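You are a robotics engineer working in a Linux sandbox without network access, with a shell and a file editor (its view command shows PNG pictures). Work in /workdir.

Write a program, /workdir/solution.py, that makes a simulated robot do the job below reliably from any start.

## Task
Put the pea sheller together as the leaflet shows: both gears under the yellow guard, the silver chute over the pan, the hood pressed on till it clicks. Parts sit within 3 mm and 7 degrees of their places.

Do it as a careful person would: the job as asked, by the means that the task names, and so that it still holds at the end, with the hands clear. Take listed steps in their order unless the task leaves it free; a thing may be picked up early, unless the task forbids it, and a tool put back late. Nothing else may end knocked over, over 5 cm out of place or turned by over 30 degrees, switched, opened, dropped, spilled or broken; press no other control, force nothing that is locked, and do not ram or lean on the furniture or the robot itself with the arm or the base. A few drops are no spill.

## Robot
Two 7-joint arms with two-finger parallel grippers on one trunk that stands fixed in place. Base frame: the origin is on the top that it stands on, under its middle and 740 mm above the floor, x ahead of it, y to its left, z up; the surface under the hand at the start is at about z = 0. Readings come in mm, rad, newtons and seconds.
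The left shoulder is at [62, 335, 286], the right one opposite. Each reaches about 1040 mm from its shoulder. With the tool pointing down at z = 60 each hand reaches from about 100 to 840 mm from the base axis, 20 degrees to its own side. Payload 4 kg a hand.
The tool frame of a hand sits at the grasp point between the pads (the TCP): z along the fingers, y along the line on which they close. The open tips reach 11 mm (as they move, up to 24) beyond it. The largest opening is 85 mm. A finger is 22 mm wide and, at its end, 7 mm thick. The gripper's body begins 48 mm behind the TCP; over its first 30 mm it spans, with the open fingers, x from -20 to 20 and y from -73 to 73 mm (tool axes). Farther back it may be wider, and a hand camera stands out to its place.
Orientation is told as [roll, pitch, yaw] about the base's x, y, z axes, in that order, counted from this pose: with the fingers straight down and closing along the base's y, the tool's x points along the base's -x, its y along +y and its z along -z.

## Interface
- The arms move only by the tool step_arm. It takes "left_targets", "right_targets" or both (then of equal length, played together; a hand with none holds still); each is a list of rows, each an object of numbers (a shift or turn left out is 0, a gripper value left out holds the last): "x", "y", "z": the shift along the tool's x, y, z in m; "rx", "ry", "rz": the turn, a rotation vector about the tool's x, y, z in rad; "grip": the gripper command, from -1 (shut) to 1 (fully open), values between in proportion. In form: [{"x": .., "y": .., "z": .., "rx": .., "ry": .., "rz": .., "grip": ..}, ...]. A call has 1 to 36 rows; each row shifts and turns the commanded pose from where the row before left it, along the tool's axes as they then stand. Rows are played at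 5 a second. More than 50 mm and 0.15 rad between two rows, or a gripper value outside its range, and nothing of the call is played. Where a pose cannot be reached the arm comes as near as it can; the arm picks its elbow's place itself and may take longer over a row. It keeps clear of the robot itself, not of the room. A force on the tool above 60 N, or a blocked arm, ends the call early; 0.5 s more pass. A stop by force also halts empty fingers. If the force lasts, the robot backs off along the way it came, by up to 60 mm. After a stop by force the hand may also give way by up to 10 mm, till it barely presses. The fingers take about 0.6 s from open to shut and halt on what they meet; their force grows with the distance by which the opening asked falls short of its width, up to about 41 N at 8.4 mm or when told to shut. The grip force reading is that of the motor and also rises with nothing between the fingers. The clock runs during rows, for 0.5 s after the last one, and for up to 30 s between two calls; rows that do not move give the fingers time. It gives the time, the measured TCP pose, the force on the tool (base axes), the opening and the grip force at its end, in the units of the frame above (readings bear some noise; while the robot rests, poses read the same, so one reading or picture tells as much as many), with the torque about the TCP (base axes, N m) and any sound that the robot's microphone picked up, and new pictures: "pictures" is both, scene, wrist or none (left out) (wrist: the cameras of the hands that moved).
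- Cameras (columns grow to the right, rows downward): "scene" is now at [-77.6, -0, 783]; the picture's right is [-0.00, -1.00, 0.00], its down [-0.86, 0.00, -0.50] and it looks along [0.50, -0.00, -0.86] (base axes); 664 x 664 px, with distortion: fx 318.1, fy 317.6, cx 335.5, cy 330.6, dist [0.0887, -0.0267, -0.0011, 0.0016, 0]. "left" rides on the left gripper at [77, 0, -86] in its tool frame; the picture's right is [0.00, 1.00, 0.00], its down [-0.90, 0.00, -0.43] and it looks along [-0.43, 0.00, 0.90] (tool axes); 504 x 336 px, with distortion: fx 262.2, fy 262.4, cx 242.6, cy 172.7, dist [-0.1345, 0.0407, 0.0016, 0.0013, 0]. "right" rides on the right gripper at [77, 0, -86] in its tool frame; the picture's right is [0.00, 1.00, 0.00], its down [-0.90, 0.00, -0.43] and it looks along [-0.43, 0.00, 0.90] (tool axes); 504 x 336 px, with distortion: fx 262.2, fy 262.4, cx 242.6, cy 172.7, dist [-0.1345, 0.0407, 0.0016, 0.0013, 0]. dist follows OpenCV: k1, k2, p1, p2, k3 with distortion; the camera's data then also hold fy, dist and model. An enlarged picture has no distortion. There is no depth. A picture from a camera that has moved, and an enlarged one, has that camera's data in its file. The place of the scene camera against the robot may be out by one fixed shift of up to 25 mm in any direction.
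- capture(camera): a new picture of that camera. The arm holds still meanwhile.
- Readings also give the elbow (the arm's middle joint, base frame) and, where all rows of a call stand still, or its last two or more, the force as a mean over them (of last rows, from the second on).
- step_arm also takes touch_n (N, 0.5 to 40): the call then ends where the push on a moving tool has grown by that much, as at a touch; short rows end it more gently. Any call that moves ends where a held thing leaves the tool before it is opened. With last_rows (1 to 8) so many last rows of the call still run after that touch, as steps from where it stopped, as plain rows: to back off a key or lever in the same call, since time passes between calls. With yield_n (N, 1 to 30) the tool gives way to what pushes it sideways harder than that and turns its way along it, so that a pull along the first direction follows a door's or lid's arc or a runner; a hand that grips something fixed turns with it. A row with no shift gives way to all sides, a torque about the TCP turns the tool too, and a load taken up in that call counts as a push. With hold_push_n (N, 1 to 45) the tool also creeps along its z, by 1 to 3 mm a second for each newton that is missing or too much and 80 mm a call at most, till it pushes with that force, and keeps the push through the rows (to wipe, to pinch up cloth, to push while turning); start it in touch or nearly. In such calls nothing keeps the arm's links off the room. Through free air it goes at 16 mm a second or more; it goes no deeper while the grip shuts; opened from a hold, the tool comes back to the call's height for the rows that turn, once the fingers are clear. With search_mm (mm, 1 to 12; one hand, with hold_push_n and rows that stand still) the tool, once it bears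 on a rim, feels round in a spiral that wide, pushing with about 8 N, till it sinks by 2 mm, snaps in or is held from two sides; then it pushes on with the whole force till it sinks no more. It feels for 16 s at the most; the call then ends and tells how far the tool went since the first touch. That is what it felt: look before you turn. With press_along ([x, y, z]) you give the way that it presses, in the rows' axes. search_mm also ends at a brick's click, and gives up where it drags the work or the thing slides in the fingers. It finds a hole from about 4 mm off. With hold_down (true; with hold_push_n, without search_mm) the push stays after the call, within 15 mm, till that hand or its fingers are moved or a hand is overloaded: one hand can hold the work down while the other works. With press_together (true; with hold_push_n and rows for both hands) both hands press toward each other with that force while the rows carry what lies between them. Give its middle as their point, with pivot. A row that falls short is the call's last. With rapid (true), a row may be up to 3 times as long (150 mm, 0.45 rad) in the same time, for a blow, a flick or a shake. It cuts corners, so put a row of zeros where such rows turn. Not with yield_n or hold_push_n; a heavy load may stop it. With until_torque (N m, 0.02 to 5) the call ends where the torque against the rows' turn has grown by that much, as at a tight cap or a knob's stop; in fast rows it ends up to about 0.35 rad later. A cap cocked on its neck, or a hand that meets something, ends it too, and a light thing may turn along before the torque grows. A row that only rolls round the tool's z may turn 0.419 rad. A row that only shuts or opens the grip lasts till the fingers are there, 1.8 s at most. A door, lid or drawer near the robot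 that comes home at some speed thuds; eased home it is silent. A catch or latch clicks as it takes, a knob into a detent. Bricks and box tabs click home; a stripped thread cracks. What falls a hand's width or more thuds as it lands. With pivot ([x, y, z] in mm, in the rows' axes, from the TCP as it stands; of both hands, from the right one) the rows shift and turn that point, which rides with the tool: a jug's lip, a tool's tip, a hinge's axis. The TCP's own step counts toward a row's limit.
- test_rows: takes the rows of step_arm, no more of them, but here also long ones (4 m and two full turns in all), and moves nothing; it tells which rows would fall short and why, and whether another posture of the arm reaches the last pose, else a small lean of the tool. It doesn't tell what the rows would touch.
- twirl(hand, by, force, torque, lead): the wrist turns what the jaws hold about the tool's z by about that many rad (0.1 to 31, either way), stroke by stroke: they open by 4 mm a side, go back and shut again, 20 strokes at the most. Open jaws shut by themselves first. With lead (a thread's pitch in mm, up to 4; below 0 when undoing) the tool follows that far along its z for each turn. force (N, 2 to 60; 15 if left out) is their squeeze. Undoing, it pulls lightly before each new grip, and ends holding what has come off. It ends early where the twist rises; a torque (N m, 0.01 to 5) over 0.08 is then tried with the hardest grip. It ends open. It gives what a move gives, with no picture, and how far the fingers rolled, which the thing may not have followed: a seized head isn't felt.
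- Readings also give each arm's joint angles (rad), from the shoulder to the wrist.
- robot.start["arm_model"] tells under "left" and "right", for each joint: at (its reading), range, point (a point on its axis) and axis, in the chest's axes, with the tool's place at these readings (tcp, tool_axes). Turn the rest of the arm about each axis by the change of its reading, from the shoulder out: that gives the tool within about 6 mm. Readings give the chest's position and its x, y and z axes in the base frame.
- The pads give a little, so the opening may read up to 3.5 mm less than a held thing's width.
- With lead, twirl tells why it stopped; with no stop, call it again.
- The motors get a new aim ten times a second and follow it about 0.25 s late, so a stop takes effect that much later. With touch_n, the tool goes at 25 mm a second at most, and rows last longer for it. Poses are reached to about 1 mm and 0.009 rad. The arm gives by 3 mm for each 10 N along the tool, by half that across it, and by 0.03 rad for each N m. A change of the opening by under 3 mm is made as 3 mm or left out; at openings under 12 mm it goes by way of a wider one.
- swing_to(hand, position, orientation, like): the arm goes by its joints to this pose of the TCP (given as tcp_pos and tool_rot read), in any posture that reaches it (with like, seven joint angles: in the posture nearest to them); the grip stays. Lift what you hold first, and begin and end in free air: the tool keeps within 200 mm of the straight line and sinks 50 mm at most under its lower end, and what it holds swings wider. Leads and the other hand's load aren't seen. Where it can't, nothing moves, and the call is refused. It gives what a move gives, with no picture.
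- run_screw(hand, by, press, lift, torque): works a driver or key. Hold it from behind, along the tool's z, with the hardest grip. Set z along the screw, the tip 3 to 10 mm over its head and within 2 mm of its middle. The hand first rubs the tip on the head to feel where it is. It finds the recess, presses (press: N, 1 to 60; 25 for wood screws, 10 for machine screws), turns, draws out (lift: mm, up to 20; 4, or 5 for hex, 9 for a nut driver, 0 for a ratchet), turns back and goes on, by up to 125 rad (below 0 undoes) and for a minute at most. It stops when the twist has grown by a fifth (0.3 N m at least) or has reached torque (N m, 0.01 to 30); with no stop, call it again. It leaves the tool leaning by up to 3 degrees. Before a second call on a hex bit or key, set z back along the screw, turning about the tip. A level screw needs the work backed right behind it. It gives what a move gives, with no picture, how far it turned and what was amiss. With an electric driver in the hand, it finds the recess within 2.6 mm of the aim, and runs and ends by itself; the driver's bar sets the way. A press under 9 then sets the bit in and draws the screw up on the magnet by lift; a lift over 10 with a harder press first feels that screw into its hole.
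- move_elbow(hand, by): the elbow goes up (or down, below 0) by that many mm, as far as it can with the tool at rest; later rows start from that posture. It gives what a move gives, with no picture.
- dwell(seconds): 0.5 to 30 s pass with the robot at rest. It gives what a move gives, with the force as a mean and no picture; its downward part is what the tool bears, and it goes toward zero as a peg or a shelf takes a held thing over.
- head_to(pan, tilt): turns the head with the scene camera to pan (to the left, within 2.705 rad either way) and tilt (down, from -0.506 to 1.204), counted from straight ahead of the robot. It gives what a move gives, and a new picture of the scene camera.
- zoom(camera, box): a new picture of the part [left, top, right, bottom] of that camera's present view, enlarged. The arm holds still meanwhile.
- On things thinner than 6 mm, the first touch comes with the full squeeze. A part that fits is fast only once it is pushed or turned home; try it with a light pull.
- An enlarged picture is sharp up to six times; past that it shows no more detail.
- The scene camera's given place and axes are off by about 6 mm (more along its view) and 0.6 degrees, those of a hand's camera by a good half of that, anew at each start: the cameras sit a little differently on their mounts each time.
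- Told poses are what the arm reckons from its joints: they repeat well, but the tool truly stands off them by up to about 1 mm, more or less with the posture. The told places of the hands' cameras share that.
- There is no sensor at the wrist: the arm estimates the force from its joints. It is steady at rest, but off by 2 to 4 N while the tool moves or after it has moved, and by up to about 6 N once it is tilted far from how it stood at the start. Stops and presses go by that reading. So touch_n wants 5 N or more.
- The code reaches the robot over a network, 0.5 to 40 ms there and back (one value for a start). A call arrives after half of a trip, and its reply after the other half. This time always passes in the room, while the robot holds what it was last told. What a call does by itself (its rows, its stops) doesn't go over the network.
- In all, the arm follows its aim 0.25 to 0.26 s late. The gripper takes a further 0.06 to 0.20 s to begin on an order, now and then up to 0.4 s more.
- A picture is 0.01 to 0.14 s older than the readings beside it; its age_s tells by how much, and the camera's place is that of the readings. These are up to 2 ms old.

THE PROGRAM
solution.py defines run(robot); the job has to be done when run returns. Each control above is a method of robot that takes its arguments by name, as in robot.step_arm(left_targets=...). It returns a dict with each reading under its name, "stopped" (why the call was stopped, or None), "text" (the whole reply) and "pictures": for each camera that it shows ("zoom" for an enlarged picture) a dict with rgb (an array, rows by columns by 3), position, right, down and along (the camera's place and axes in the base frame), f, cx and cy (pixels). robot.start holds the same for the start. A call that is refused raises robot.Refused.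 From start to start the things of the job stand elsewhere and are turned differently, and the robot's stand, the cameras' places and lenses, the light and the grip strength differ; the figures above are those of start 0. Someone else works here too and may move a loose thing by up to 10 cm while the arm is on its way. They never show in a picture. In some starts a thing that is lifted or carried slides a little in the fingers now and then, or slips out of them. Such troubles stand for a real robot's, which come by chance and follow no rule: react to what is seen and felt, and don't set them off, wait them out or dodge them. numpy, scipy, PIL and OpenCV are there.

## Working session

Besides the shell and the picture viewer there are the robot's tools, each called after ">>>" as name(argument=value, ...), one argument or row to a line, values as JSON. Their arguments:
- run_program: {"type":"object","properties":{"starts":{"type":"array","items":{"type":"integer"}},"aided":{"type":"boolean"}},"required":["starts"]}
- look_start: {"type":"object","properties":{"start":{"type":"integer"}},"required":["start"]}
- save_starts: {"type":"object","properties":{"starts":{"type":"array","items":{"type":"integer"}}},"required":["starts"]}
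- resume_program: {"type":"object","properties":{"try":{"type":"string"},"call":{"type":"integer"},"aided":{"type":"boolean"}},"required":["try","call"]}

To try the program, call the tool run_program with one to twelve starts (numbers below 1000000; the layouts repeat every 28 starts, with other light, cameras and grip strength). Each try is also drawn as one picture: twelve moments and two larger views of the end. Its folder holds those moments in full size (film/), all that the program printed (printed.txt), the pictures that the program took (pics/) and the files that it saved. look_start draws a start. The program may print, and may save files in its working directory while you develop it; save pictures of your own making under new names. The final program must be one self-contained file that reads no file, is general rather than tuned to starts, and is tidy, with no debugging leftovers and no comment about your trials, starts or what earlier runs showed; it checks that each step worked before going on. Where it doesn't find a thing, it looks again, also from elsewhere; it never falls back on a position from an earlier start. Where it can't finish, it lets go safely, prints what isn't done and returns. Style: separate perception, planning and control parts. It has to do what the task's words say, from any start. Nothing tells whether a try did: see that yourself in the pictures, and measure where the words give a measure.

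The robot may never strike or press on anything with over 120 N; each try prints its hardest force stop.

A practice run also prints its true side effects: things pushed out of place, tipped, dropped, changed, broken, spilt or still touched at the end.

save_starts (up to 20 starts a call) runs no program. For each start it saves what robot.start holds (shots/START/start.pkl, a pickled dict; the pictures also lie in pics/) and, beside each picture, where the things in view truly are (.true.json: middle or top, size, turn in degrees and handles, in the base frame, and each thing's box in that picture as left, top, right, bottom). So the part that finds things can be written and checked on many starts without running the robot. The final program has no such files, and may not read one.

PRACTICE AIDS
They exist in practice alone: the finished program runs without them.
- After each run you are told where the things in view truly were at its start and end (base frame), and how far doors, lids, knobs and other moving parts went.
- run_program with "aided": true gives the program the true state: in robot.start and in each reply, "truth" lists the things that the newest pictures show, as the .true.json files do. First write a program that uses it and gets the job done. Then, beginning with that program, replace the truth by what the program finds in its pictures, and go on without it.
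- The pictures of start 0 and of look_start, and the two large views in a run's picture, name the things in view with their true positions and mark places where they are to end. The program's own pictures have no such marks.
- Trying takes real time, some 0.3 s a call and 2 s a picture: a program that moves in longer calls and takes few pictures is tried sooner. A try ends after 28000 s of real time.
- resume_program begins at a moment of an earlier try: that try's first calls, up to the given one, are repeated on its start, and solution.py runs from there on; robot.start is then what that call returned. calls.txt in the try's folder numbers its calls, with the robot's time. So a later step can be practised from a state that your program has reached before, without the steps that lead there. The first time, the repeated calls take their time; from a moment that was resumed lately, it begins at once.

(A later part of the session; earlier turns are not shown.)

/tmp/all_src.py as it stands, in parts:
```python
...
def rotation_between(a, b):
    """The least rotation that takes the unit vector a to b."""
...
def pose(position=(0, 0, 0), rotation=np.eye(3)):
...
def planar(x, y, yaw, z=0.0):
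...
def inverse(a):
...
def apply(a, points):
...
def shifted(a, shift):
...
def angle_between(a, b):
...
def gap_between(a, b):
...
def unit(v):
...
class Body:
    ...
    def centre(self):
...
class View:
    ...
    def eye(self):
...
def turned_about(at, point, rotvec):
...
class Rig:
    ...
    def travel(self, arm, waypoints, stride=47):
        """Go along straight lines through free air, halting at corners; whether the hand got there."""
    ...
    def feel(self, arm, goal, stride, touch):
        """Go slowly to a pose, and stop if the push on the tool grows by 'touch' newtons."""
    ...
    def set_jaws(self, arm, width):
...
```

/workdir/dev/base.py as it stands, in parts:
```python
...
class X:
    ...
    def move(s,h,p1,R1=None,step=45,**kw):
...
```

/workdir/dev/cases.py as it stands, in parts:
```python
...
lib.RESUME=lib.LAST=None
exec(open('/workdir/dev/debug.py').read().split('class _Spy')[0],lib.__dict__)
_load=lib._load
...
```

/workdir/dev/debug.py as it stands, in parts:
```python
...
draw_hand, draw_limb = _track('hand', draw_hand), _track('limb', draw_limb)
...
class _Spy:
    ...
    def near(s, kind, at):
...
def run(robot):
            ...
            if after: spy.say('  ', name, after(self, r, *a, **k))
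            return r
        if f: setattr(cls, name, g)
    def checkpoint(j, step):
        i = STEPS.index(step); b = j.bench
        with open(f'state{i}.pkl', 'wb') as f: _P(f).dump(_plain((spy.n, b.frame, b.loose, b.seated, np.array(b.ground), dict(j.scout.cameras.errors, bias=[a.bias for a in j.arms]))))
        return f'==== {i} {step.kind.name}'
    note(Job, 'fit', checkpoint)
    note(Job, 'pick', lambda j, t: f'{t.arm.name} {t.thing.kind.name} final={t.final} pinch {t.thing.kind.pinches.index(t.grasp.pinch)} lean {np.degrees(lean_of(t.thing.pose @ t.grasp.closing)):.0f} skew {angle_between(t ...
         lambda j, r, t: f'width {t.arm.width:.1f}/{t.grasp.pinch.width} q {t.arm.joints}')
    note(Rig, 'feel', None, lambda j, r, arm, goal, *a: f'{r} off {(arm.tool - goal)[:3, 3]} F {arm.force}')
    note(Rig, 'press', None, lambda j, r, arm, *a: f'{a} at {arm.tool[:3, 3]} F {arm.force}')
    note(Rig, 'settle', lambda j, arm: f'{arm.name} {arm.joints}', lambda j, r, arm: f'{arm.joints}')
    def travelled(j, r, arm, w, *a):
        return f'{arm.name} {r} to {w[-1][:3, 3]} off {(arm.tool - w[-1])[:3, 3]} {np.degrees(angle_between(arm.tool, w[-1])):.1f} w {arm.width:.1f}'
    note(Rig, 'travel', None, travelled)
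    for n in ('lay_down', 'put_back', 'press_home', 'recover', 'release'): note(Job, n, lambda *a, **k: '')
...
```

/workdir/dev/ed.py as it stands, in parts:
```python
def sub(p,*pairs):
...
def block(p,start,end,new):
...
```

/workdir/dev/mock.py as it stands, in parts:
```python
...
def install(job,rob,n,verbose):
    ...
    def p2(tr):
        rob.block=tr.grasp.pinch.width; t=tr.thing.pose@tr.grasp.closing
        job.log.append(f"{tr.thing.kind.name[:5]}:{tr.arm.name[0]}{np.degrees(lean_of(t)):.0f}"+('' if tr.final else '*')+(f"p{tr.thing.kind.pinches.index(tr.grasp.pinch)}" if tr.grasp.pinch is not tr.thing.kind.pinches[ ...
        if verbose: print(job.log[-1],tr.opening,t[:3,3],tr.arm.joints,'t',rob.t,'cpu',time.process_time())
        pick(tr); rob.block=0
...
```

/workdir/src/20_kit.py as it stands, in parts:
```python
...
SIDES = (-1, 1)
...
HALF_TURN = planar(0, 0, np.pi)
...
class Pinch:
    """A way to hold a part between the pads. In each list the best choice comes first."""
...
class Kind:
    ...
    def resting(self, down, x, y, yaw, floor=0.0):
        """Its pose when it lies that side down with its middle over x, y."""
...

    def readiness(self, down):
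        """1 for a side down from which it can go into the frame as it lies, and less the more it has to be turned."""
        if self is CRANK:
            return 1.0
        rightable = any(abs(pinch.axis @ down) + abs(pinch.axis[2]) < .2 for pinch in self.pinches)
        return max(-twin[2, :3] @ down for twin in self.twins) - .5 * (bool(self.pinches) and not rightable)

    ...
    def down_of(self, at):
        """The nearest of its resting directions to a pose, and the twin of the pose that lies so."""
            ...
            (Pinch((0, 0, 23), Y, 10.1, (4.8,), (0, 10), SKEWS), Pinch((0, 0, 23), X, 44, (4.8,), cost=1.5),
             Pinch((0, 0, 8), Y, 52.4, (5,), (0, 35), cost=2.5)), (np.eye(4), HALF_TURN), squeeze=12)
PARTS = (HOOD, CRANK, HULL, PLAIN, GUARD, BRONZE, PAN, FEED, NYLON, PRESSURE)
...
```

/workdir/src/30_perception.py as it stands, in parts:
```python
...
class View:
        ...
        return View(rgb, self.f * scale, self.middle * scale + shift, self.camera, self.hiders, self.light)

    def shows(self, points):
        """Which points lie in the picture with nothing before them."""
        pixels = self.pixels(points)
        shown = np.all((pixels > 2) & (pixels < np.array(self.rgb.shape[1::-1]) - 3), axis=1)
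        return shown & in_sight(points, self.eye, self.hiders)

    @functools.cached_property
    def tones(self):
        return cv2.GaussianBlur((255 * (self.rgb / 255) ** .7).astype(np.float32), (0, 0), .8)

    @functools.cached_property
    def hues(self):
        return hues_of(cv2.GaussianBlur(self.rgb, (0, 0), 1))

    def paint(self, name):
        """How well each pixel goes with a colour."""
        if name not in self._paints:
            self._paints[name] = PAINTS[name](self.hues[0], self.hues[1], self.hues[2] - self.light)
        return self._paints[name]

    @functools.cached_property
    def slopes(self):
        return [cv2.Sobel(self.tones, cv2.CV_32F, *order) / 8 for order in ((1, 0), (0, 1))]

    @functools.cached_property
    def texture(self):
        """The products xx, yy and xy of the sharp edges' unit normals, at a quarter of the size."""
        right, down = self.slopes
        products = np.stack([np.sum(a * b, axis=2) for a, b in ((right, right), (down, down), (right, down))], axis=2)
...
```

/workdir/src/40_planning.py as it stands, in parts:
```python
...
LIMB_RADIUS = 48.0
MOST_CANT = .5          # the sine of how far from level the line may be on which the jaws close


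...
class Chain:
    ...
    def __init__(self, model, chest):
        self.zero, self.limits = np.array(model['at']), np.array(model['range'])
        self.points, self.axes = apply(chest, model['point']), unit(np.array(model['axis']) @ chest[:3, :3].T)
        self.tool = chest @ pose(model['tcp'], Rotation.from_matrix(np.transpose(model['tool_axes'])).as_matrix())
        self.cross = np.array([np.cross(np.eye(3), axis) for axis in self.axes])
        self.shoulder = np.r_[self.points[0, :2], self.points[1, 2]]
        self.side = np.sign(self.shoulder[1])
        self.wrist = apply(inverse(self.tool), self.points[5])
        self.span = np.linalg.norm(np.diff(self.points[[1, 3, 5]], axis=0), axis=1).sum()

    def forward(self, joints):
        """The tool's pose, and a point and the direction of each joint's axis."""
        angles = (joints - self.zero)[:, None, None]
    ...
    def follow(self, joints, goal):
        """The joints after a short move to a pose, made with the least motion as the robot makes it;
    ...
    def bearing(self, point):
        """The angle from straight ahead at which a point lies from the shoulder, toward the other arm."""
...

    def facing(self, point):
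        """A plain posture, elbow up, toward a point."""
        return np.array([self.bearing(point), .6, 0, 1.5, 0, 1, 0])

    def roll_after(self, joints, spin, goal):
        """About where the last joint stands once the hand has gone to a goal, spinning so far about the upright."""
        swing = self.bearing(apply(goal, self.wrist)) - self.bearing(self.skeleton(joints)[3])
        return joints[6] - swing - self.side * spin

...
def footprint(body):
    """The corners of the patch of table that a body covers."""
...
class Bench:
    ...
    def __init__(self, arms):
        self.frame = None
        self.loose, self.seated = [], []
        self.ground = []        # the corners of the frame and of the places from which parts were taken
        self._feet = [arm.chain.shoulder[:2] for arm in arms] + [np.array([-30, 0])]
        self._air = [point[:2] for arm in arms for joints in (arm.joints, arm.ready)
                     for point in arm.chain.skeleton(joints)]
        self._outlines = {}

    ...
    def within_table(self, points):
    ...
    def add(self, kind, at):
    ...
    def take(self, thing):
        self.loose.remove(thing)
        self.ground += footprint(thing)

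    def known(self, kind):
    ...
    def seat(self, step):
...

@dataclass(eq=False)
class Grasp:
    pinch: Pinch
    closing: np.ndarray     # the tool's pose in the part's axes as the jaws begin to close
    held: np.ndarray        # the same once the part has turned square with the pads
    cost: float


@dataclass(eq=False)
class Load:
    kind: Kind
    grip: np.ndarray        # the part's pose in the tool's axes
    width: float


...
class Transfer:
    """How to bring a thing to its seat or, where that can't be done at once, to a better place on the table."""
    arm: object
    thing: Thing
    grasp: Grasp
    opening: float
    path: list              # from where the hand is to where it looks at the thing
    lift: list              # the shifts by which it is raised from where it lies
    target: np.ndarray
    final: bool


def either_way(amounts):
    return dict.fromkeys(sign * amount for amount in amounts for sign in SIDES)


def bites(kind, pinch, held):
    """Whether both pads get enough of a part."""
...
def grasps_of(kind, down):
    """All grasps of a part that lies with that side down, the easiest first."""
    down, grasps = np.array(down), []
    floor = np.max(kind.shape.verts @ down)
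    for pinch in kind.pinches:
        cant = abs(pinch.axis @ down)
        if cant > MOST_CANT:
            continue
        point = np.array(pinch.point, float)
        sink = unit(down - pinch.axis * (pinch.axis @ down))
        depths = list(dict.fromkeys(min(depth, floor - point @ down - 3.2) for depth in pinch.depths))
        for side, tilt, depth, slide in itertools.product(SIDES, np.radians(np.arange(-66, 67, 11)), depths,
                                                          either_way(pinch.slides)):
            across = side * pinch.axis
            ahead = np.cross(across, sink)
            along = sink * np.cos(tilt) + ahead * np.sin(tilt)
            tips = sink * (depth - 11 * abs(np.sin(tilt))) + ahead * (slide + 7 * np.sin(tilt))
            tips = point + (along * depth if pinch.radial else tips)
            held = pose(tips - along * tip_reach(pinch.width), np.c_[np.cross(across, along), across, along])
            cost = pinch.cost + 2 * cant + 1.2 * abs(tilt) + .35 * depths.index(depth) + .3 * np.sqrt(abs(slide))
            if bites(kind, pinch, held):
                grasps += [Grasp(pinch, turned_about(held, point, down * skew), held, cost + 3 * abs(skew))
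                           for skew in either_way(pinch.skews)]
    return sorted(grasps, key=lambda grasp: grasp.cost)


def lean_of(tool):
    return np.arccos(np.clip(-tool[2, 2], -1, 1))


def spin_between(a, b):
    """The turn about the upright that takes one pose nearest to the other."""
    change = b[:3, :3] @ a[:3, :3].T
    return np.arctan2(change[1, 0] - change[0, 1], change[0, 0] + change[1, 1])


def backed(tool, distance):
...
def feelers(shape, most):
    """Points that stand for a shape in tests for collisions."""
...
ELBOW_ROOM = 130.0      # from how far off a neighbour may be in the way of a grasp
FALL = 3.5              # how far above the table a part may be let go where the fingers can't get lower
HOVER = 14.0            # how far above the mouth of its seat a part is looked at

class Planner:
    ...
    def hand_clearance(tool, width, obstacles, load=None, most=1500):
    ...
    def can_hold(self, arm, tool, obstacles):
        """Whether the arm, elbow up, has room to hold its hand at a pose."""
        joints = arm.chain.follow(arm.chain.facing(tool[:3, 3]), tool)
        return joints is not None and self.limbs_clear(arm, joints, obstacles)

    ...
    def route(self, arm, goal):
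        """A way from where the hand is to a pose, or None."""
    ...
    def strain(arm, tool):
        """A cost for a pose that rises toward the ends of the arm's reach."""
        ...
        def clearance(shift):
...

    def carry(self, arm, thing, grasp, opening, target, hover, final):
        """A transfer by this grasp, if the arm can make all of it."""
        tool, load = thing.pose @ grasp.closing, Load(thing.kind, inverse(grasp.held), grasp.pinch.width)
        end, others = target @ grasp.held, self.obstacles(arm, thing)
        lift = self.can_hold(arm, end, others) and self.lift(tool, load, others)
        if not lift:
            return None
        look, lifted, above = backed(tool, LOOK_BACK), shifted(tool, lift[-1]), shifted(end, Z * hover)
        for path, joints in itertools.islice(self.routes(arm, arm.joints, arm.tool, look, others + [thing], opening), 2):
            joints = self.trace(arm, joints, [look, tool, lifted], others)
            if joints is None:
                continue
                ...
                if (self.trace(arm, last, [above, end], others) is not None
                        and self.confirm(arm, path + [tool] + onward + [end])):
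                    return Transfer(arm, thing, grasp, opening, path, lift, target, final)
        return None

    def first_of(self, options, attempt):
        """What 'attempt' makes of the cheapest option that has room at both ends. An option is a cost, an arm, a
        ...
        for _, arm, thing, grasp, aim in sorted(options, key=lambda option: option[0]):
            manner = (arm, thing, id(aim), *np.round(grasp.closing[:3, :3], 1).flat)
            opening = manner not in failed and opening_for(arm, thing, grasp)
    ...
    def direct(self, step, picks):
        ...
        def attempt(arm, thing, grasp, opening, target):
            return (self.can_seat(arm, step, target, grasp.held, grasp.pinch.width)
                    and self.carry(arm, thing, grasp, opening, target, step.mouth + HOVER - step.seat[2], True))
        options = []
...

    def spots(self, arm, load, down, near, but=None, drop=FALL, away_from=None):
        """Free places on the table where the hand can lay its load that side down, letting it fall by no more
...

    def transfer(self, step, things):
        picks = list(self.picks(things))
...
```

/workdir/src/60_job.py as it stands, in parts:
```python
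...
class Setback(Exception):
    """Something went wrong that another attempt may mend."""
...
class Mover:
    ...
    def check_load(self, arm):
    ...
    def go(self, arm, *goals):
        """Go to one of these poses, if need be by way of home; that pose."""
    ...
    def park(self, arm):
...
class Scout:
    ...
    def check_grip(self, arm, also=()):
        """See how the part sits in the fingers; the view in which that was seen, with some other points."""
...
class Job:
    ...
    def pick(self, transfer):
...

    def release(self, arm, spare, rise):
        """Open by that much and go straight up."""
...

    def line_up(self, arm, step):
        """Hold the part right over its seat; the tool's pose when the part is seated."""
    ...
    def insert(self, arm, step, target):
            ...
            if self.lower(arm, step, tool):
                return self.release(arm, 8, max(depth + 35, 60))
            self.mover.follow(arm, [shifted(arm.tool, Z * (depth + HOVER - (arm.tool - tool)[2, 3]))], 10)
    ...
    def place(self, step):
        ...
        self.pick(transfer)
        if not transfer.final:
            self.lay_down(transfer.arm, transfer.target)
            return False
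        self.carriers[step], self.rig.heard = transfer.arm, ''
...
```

```bash
cd /workdir && cp -r src /tmp/src_015 && python - <<'E'
import sys; sys.path.insert(0,'dev')
from ed import *
block('40_planning.py','    def facing(self, point):','    def roll_after','''    def posture(self, tool):
        """Joints, elbow up, that hold the hand at about a pose, however it is rolled; None if there are none."""
        key = (*np.round(tool[:3, 3] / 15), *np.round(tool[:3, 2] * 12))
        if key not in self._postures:
            plain = np.array([self.bearing(apply(tool, self.wrist)), .6, 0, 1.5, 0, 1, 0])
            axes = self.forward(plain)[0][:3, :3]
            self._postures[key] = self.follow(plain, pose(tool[:3, 3], rotation_between(axes[:, 2], tool[:3, 2]) @ axes))
        return self._postures[key]

''')
sub('40_planning.py',
"axis=0), axis=1).sum()\n\n    def forward","axis=0), axis=1).sum()\n        self._postures = {}\n\n    def forward",
"joints = arm.chain.follow(arm.chain.facing(tool[:3, 3]), tool)","joints = arm.chain.posture(tool)",
"MOST_CANT = .5          # the sine of how far from level the line may be on which the jaws close\n","",
"        if cant > MOST_CANT:\n","        if cant > .85:\n",
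"        self.ground = []        # the corners of the frame and of the places from which parts were taken\n",
"        self.ground = []        # the corners of the frame and of the places from which parts were taken\n        self.taken = []         # those parts, as they lay\n",
"        self.ground += footprint(thing)\n","        self.taken.append(thing)\n        self.ground += footprint(thing)\n",
'''@dataclass(eq=False)
class Load:''','''@dataclass(eq=False)
class Laying:
    """A way to lay a held part down."""
    down: np.ndarray        # the side on which it comes to rest
    rest: np.ndarray        # its pose then
    release: np.ndarray     # its pose when it is let go, from which it may tip over into the other
    cost: float

    def moved(self, by):
        return replace(self, rest=by @ self.rest, release=by @ self.release)


@dataclass(eq=False)
class Load:''',
'''    target: np.ndarray
    final: bool
''','''    target: np.ndarray      # its pose when it is let go
    laying: Laying          # None if that is in its seat
''',
'''def lean_of(tool):
    return np.arccos(np.clip(-tool[2, 2], -1, 1))


''','',
'''def either_way(amounts):''','''def lean_of(tool):
    return np.arccos(np.clip(-tool[2, 2], -1, 1))


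def height_of(tool, width):
    """How high above the table the hand's lowest point is."""
    return tool[2, 3] + np.min(draw_hand(round(width)).verts @ tool[2, :3])


def either_way(amounts):''',
'''            if bites(kind, pinch, held):
''','''            if height_of(kind.resting(down, 0, 0, 0) @ held, pinch.width) > 1.5 and bites(kind, pinch, held):
''',
'''def spin_between(a, b):''','''def layings(kind, held, width, most_fall):
    """The ways to lay down a part that is held so, with its middle over the origin. Where the hand would have to
    lean far the part is let go tilted, and where the hand can't get low enough it falls a little."""
    for down, rest in kind.rests:
        tool, release = rest @ held, rest
        way, tilt = unit(tool[:3, 2] * (1, 1, 0)), 0
        if .5 < lean_of(tool) < 2 and len(kind.downs) > 2:
            edge, limit = kind.tipping(rest, way)
            tilt = max(0, min(lean_of(tool) - .5, limit - .35))
            release = turned_about(rest, edge, np.cross(Z, way) * tilt)
        tool = release @ held
        fall = max(0, 2 - height_of(tool, width))
        if lean_of(tool) < 1.2 and fall < most_fall:
            cost = 2 * lean_of(tool) ** 2 + 2 * abs(tool[2, 1]) + tilt + .3 * fall - 8 * kind.readiness(down)
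            yield Laying(down, rest, shifted(release, Z * fall), cost)


@functools.cache
def layings_after(kind, down, grasp):
    """The ways to lay a part down again after a grasp, with the same side down or with a readier one."""
    return [laying for laying in layings(kind, grasp.held, grasp.pinch.width, 3.5)
            if laying.down @ down > .99 or kind.readiness(laying.down) > kind.readiness(np.array(down)) + .3]


@functools.cache
def handiest(kind, down):
    """The few grasps, each with the hand turned differently, that best help a part on."""
    moves = [(grasp.cost + laying.cost, grasp) for grasp in grasps_of(kind, down)
             for laying in layings_after(kind, down, grasp)]
    best = {}
    for cost, grasp in sorted(moves, key=lambda move: move[0]):
        if cost < min(moves, key=lambda move: move[0])[0] + 1 and len(best) < 4:
            best.setdefault(tuple(np.round(grasp.closing[:3, :3], 1).flat), grasp)
    return list(best.values())


def spin_between(a, b):''',
"FALL = 3.5              # how far above the table a part may be let go where the fingers can't get lower\n","",
"def carry(self, arm, thing, grasp, opening, target, hover, final):","def carry(self, arm, thing, grasp, opening, target, hover, laying=None):",
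"lift, target, final)","lift, target, laying)",
"step.mouth + HOVER - step.seat[2], True))","step.mouth + HOVER - step.seat[2]))",
)
sub('40_planning.py','''    moves = [(grasp.cost + laying.cost, grasp) for grasp in grasps_of(kind, down)
             for laying in layings_after(kind, down, grasp)]
    best = {}
    for cost, grasp in sorted(moves, key=lambda move: move[0]):
        if cost < min(moves, key=lambda move: move[0])[0] + 1 and len(best) < 4:
            best.setdefault(tuple(np.round(grasp.closing[:3, :3], 1).flat), grasp)
    return list(best.values())
''','''    moves = sorted(((grasp.cost + laying.cost, grasp) for grasp in grasps_of(kind, down)
                    for laying in layings_after(kind, down, grasp)), key=lambda move: move[0])
    best = {}
    for cost, grasp in moves:
        if cost < moves[0][0] + 1:
            best.setdefault(manner_of(grasp), grasp)
    return list(best.values())[:4]
''',
"manner = (arm, thing, id(aim), *np.round(grasp.closing[:3, :3], 1).flat)","manner = (arm, thing, id(getattr(aim, 'rest', aim)), manner_of(grasp))",
'''def either_way(amounts):''','''def manner_of(grasp):
    """How the hand is turned against the part, roughly."""
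    return tuple(np.round(grasp.closing[:3, :3], 1).flat)


def either_way(amounts):''')
block('40_planning.py','    def spots(self','    def transfer(self','''    def can_take(self, kind, down, at, obstacles):
        """Whether a part that lies at a pose has plenty of room for one of its handiest grasps."""
        tools = [(at @ grasp.held, min(85, grasp.pinch.width + 30)) for grasp in handiest(kind, tuple(down))]
        return any(self.hand_clearance(shifted(tool, 6 * Z), width, obstacles, most=150) > 7
                   and any(self.strain(arm, tool) < .6 and self.can_hold(arm, tool, [self.bench.frame])
                           for arm in self.arms) for tool, width in tools)

    def spots(self, arm, load, laying, near, but=None, away_from=None):
        """That way to lay a load down, moved to each free place on the table where the hand can do so and the part
        can be taken again, unlike any where it has lain before. The roomy places come first."""
        kind, held, width = load.kind, inverse(load.grip), min(85, load.width + 20)
        grid = np.stack(np.meshgrid(np.arange(140, 720, 35), np.arange(-600, 500, 35)), axis=-1).reshape(-1, 2)
        reach = np.min([np.linalg.norm(grid - other.chain.shoulder[:2], axis=1) for other in self.arms], axis=0)
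        grid = grid[(self.bench.within_table(grid) > 15) & (reach > 270) & (reach < 650)]
        if away_from:
            grid = grid[np.linalg.norm(grid - away_from.centre[:2], axis=1) > ELBOW_ROOM + kind.shape.radius]
        others = self.obstacles(arm, but)
        obstacles = others + [arm.foot]
        former = [thing.pose for thing in self.bench.taken + [but] if thing and thing.kind is kind]
        for room, (x, y) in itertools.product((18, 6), grid[np.argsort(np.linalg.norm(grid - near[:2, 3], axis=1))]):
            if min(body.clearance(np.array([(x, y, 10.)]), 18) for body in obstacles) < room:
                continue
            spots = [laying.moved(planar(x, y, yaw)) for yaw in np.arange(12) * np.pi / 6]
            for spot in sorted(spots, key=lambda spot: angle_between(spot.release @ held, near)):
                points, tool = apply(spot.rest, feelers(kind.shape, 150)), spot.release @ held
                if (self.strain(arm, tool) < .6 and self.bench.within_table(points).min() > room - 18
                        and all(gap_between(spot.rest, at) > 60 or angle_between(spot.rest, at) > .7 for at in former)
                        and self.can_hold(arm, tool, others)
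                        and min(body.clearance(points) for body in obstacles) > room
                        and self.hand_clearance(backed(tool, 30), width, obstacles, most=150) > room / 2
                        and self.hand_clearance(shifted(tool, 4 * Z), width, obstacles, most=150) > 3
                        and self.can_take(kind, spot.down, spot.rest, obstacles)):
                    yield spot

    def indirect(self, picks, away_from=None):
        """A transfer to a place on the table from which the part is easier to take, turned upright if it isn't."""
        def attempt(arm, thing, grasp, opening, laying):
            load = Load(thing.kind, inverse(grasp.held), grasp.pinch.width)
            spots = self.spots(arm, load, laying, thing.pose @ grasp.closing, thing, away_from)
            transfers = (self.carry(arm, thing, grasp, opening, spot.release, 25, spot)
                         for spot in itertools.islice(spots, 0, 12, 3))
            return next(filter(None, transfers), None)
        options = []
        for thing, group in itertools.groupby(picks, lambda pick: pick[2]):
            down = tuple(thing.kind.down_of(thing.pose)[0])
            options += [(cost + laying.cost, arm, thing, grasp, laying) for cost, arm, _, grasp in group
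                        for laying in layings_after(thing.kind, down, grasp)]
        return self.first_of(options, attempt)

    def way_down(self, arm):
        """A way for a hand to lay down what it holds, or None."""
        load = arm.load
        ways = layings(load.kind, inverse(load.grip), load.width, 20)
        for laying in sorted(ways, key=lambda laying: laying.cost):
            for spot in itertools.islice(self.spots(arm, load, laying, arm.tool), 0, 60, 3):
                if self.route(arm, shifted(spot.release @ inverse(load.grip), 25 * Z)):
                    return spot
        return None

''')
sub('20_kit.py','''    def readiness(self, down):''','''    @functools.cached_property
    def rests(self):
        """Each different way for it to lie with its middle over the origin: that side down, at that pose."""
        rests = [(down, self.resting(down, 0, 0, 0) @ twin) for twin in self.twins for down in self.downs]
        return [(down, at) for k, (down, at) in enumerate(rests)
                if all(at[2, :3] @ other[2, :3] < .99 for _, other in rests[:k])]

    def tipping(self, rest, way):
        """The point about which it tips that way from a resting pose, and up to what angle it would fall back."""
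        verts, middle = apply(rest, self.shape.verts), apply(rest, self.shape.skin.mean(0))
        foot = verts[verts[:, 2] < .2]
        sides = ConvexHull((foot - middle)[:, :2]).equations
        return foot[np.argmax(foot @ way)], np.arctan2(1, middle[2] * np.max(sides[:, :2] @ way[:2] / -sides[:, 2]))

    def readiness(self, down):''',
'''Pinch((0, 0, 8), Y, 52.4, (5,), (0, 35), cost=2.5)), (np.eye(4), HALF_TURN), squeeze=12)''',
'''Pinch((0, 0, 8), Y, 52.4, (5,), (0, 35), cost=2.5),
             *(Pinch((35 * s, 22 * t, 7.7), Z, 15.45, (9,), cost=2.5) for s in SIDES for t in SIDES)),
            (np.eye(4), HALF_TURN), squeeze=12)''')
block('60_job.py','    def release(self','    def line_up','''    def release(self, arm, spare, *retreat):
        """Open by that much, and go through these poses."""
        self.rig.set_jaws(arm, arm.load.width + spare)
        arm.load = None
        self.rig.travel(arm, list(retreat), 20)

    def lay_down(self, arm, spot):
        kind = arm.load.kind
        self.mover.go(arm, shifted(spot.release @ inverse(arm.load.grip), 25 * Z))
        with contextlib.suppress(Setback):
            self.scout.check_grip(arm)
        tool = spot.release @ inverse(arm.load.grip)
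        if angle_between(tool, arm.tool) < .5 and height_of(tool, arm.load.width) > -5:
            self.mover.follow(arm, [shifted(tool, 15 * Z)], 20)
        lowest = min(apply(arm.held().pose, kind.shape.verts)[:, 2].min() + 1, height_of(arm.tool, arm.load.width) - 1)
        self.rig.feel(arm, shifted(arm.tool, -Z * lowest), 3, 7)
        self.mover.check_load(arm)
        self.release(arm, 20, backed(arm.tool, 30), shifted(backed(arm.tool, 30), 35 * Z))
        self.bench.add(kind, spot.rest)

    def put_back(self, arm):
        """Lay down what the hand holds, wherever there is room."""
        spot = self.planner.way_down(arm)
        if not spot:
            self.mover.park(arm)
            spot = self.planner.way_down(arm)
        if not spot:
            raise Setback(f'there is no room to lay the {arm.load.kind.name} down')
        self.lay_down(arm, spot)

''')
sub('60_job.py',"return self.release(arm, 8, max(depth + 35, 60))","return self.release(arm, 8, shifted(arm.tool, 15 * Z), shifted(arm.tool, max(depth + 35, 60) * Z))",
'''        if not transfer.final:
            self.lay_down(transfer.arm, transfer.target)
''','''        if transfer.laying:
            self.lay_down(transfer.arm, transfer.laying)
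''')
sub('dev/debug.py',"final={t.final}","final={not t.laying}")
sub('dev/mock.py',"('' if tr.final else '*')","('' if not tr.laying else '*%.0f/%.0f'%(np.degrees(lean_of(tr.target@tr.grasp.held)),np.degrees(angle_between(tr.target,tr.laying.rest))))")
E
cd dev; python t12.py | grep -v lean; python - <<'E'
from lib import *
for k in PARTS:
  for i,d in enumerate(k.downs):
    t0=time.time(); G=grasps_of(k,tuple(d)); R=k.resting(d,0,0,0)
    M=sorted(((g.cost+l.cost+8*k.readiness(d),g,l) for g in G for l in layings_after(k,tuple(d),g)),key=lambda m:m[0]); seen={}
    for c,g,l in M: seen.setdefault((k.pinches.index(g.pinch),[x is l.down for x in k.downs].index(True)),f"{c:.1f} {np.degrees(lean_of(R@g.held)):.0f}>{np.degrees(lean_of(l.release@g.held)):.0f}/{np.degrees(angle_between(l.rest,l.release)):.0f}")
    if k.readiness(d)<.99: print(k.name,i,len(G),'%.1fs'%(time.time()-t0),[f'p{p}>d{q} {v}' for (p,q),v in seen.items() if q!=i][:3])
E
```

```text
[[-3.05 -2.2  -3.05  0.03 -3.05 -2.04 -3.05]
 [ 3.05  2.2   3.05  2.53  3.05  2.04  3.05]] [  -0.11   -0.17 -309.5 ] 735.2759558152416
   ...#######.. ...####o##.. ..xx#######. #xxx#...#### ##########oo orr.......oo
   ..x#oo####x. ..xx###o##o. ..xxx###oo#. #xxx.....oo# .##o##.#ooxx orr.......oo
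   ...####rrr.. ...###ro##.. ..xx#######. #xxx#...#### ######r###oo o##.......oo
   ..x#oo#rrrx. ..xx##rorro. ..xxx#r#oor. #xxx.....oo# .r#o##.#ooxx o##.......oo
   ..x##oorrox. ..xx##oorro. ..xxx#r#oor. rxxx.....oo# .roo#...ooxx #xx.......oo
   ..xr#oorrox. ..xxr#oooro. ..xxx...oo#. rxxx.....oo# .xoo.....oxx rxx.......oo
hood 1 58 0.1s ['p1>d0 -10.3 66>34/47', 'p3>d0 -7.2 57>43/47', 'p5>d0 -7.2 57>43/47']
hood 2 116 0.1s ['p1>d0 -4.9 22>29/39', 'p3>d0 -2.2 0>43/47', 'p5>d0 -2.2 0>43/47']
hood 3 424 0.5s ['p0>d0 -11.7 66>55/59', 'p2>d0 -9.2 66>55/59', 'p1>d2 -4.8 66>24/0']
hull chute 1 186 0.2s ['p0>d0 -12.2 66>40/54', 'p1>d0 -7.4 68>58/56', 'p2>d0 -7.4 68>58/56']
hull chute 2 144 0.2s ['p0>d0 -6.4 11>29/50']
hull chute 3 26 0.0s ['p2>d0 -6.6 25>29/50', 'p2>d4 3.2 22>46/44']
hull chute 4 144 0.2s ['p0>d0 -6.4 22>29/39']
hull chute 5 26 0.0s ['p1>d0 -6.6 25>29/50', 'p1>d4 3.2 22>46/44']
gear guard 1 66 0.1s ['p1>d0 -4.3 66>24/0']
gear guard 2 66 0.1s ['p0>d0 -6.3 66>24/0']
gear guard 3 66 0.1s ['p0>d0 -6.3 66>24/0']
gear guard 4 66 0.1s ['p1>d0 -4.3 66>24/0']
gear guard 5 130 0.2s ['p0>d3 -6.4 11>29/50', 'p0>d2 -6.4 22>29/39', 'p1>d4 -4.3 22>30/38']
bronze bearing 1 340 0.4s ['p0>d0 -6.4 22>29/39']
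bronze bearing 2 220 0.3s ['p1>d0 -4.8 33>29/28']
bronze bearing 3 412 0.5s ['p0>d1 -6.3 66>24/0', 'p1>d2 -4.8 44>29/17', 'p0>d2 -2.8 66>51/39']
pea pan 1 126 0.2s ['p2>d0 -3.4 22>29/39', 'p3>d0 -3.4 22>29/39', 'p1>d0 -2.6 0>44/46']
pea pan 2 347 0.5s ['p0>d0 -6.4 11>29/50', 'p4>d0 -3.4 11>29/50', 'p5>d0 -3.4 11>29/50']
pea pan 3 308 0.5s ['p0>d0 -11.5 66>60/54', 'p4>d0 -8.5 66>60/54', 'p5>d0 -8.5 66>60/54']
feed chute 1 46 0.1s ['p1>d0 -4.9 30>29/35', 'p2>d0 -4.9 30>29/35', 'p1>d4 2.1 28>58/25']
feed chute 2 46 0.1s ['p1>d0 -4.9 30>29/35', 'p2>d0 -4.9 30>29/35', 'p1>d4 2.1 28>58/25']
feed chute 3 186 0.2s ['p0>d4 -8.8 66>41/21', 'p0>d5 -3.9 44>14/0', 'p0>d1 1.2 55>69/11']
feed chute 4 144 0.2s ['p0>d0 -3.2 11>29/23']
feed chute 5 144 0.1s ['p0>d0 -8.8 55>29/28']
nylon bearing 1 350 0.5s ['p0>d0 -6.3 33>30/27']
nylon bearing 2 136 0.2s ['p1>d0 -4.8 66>24/0']
pressure block 1 350 0.4s ['p0>d0 -6.3 33>29/28']
pressure block 2 522 0.7s ['p0>d1 -6.3 66>24/0', 'p1>d3 -4.8 44>29/17', 'p0>d3 -3.1 55>49/41']
pressure block 3 220 0.3s ['p1>d0 -4.8 44>29/17']
```

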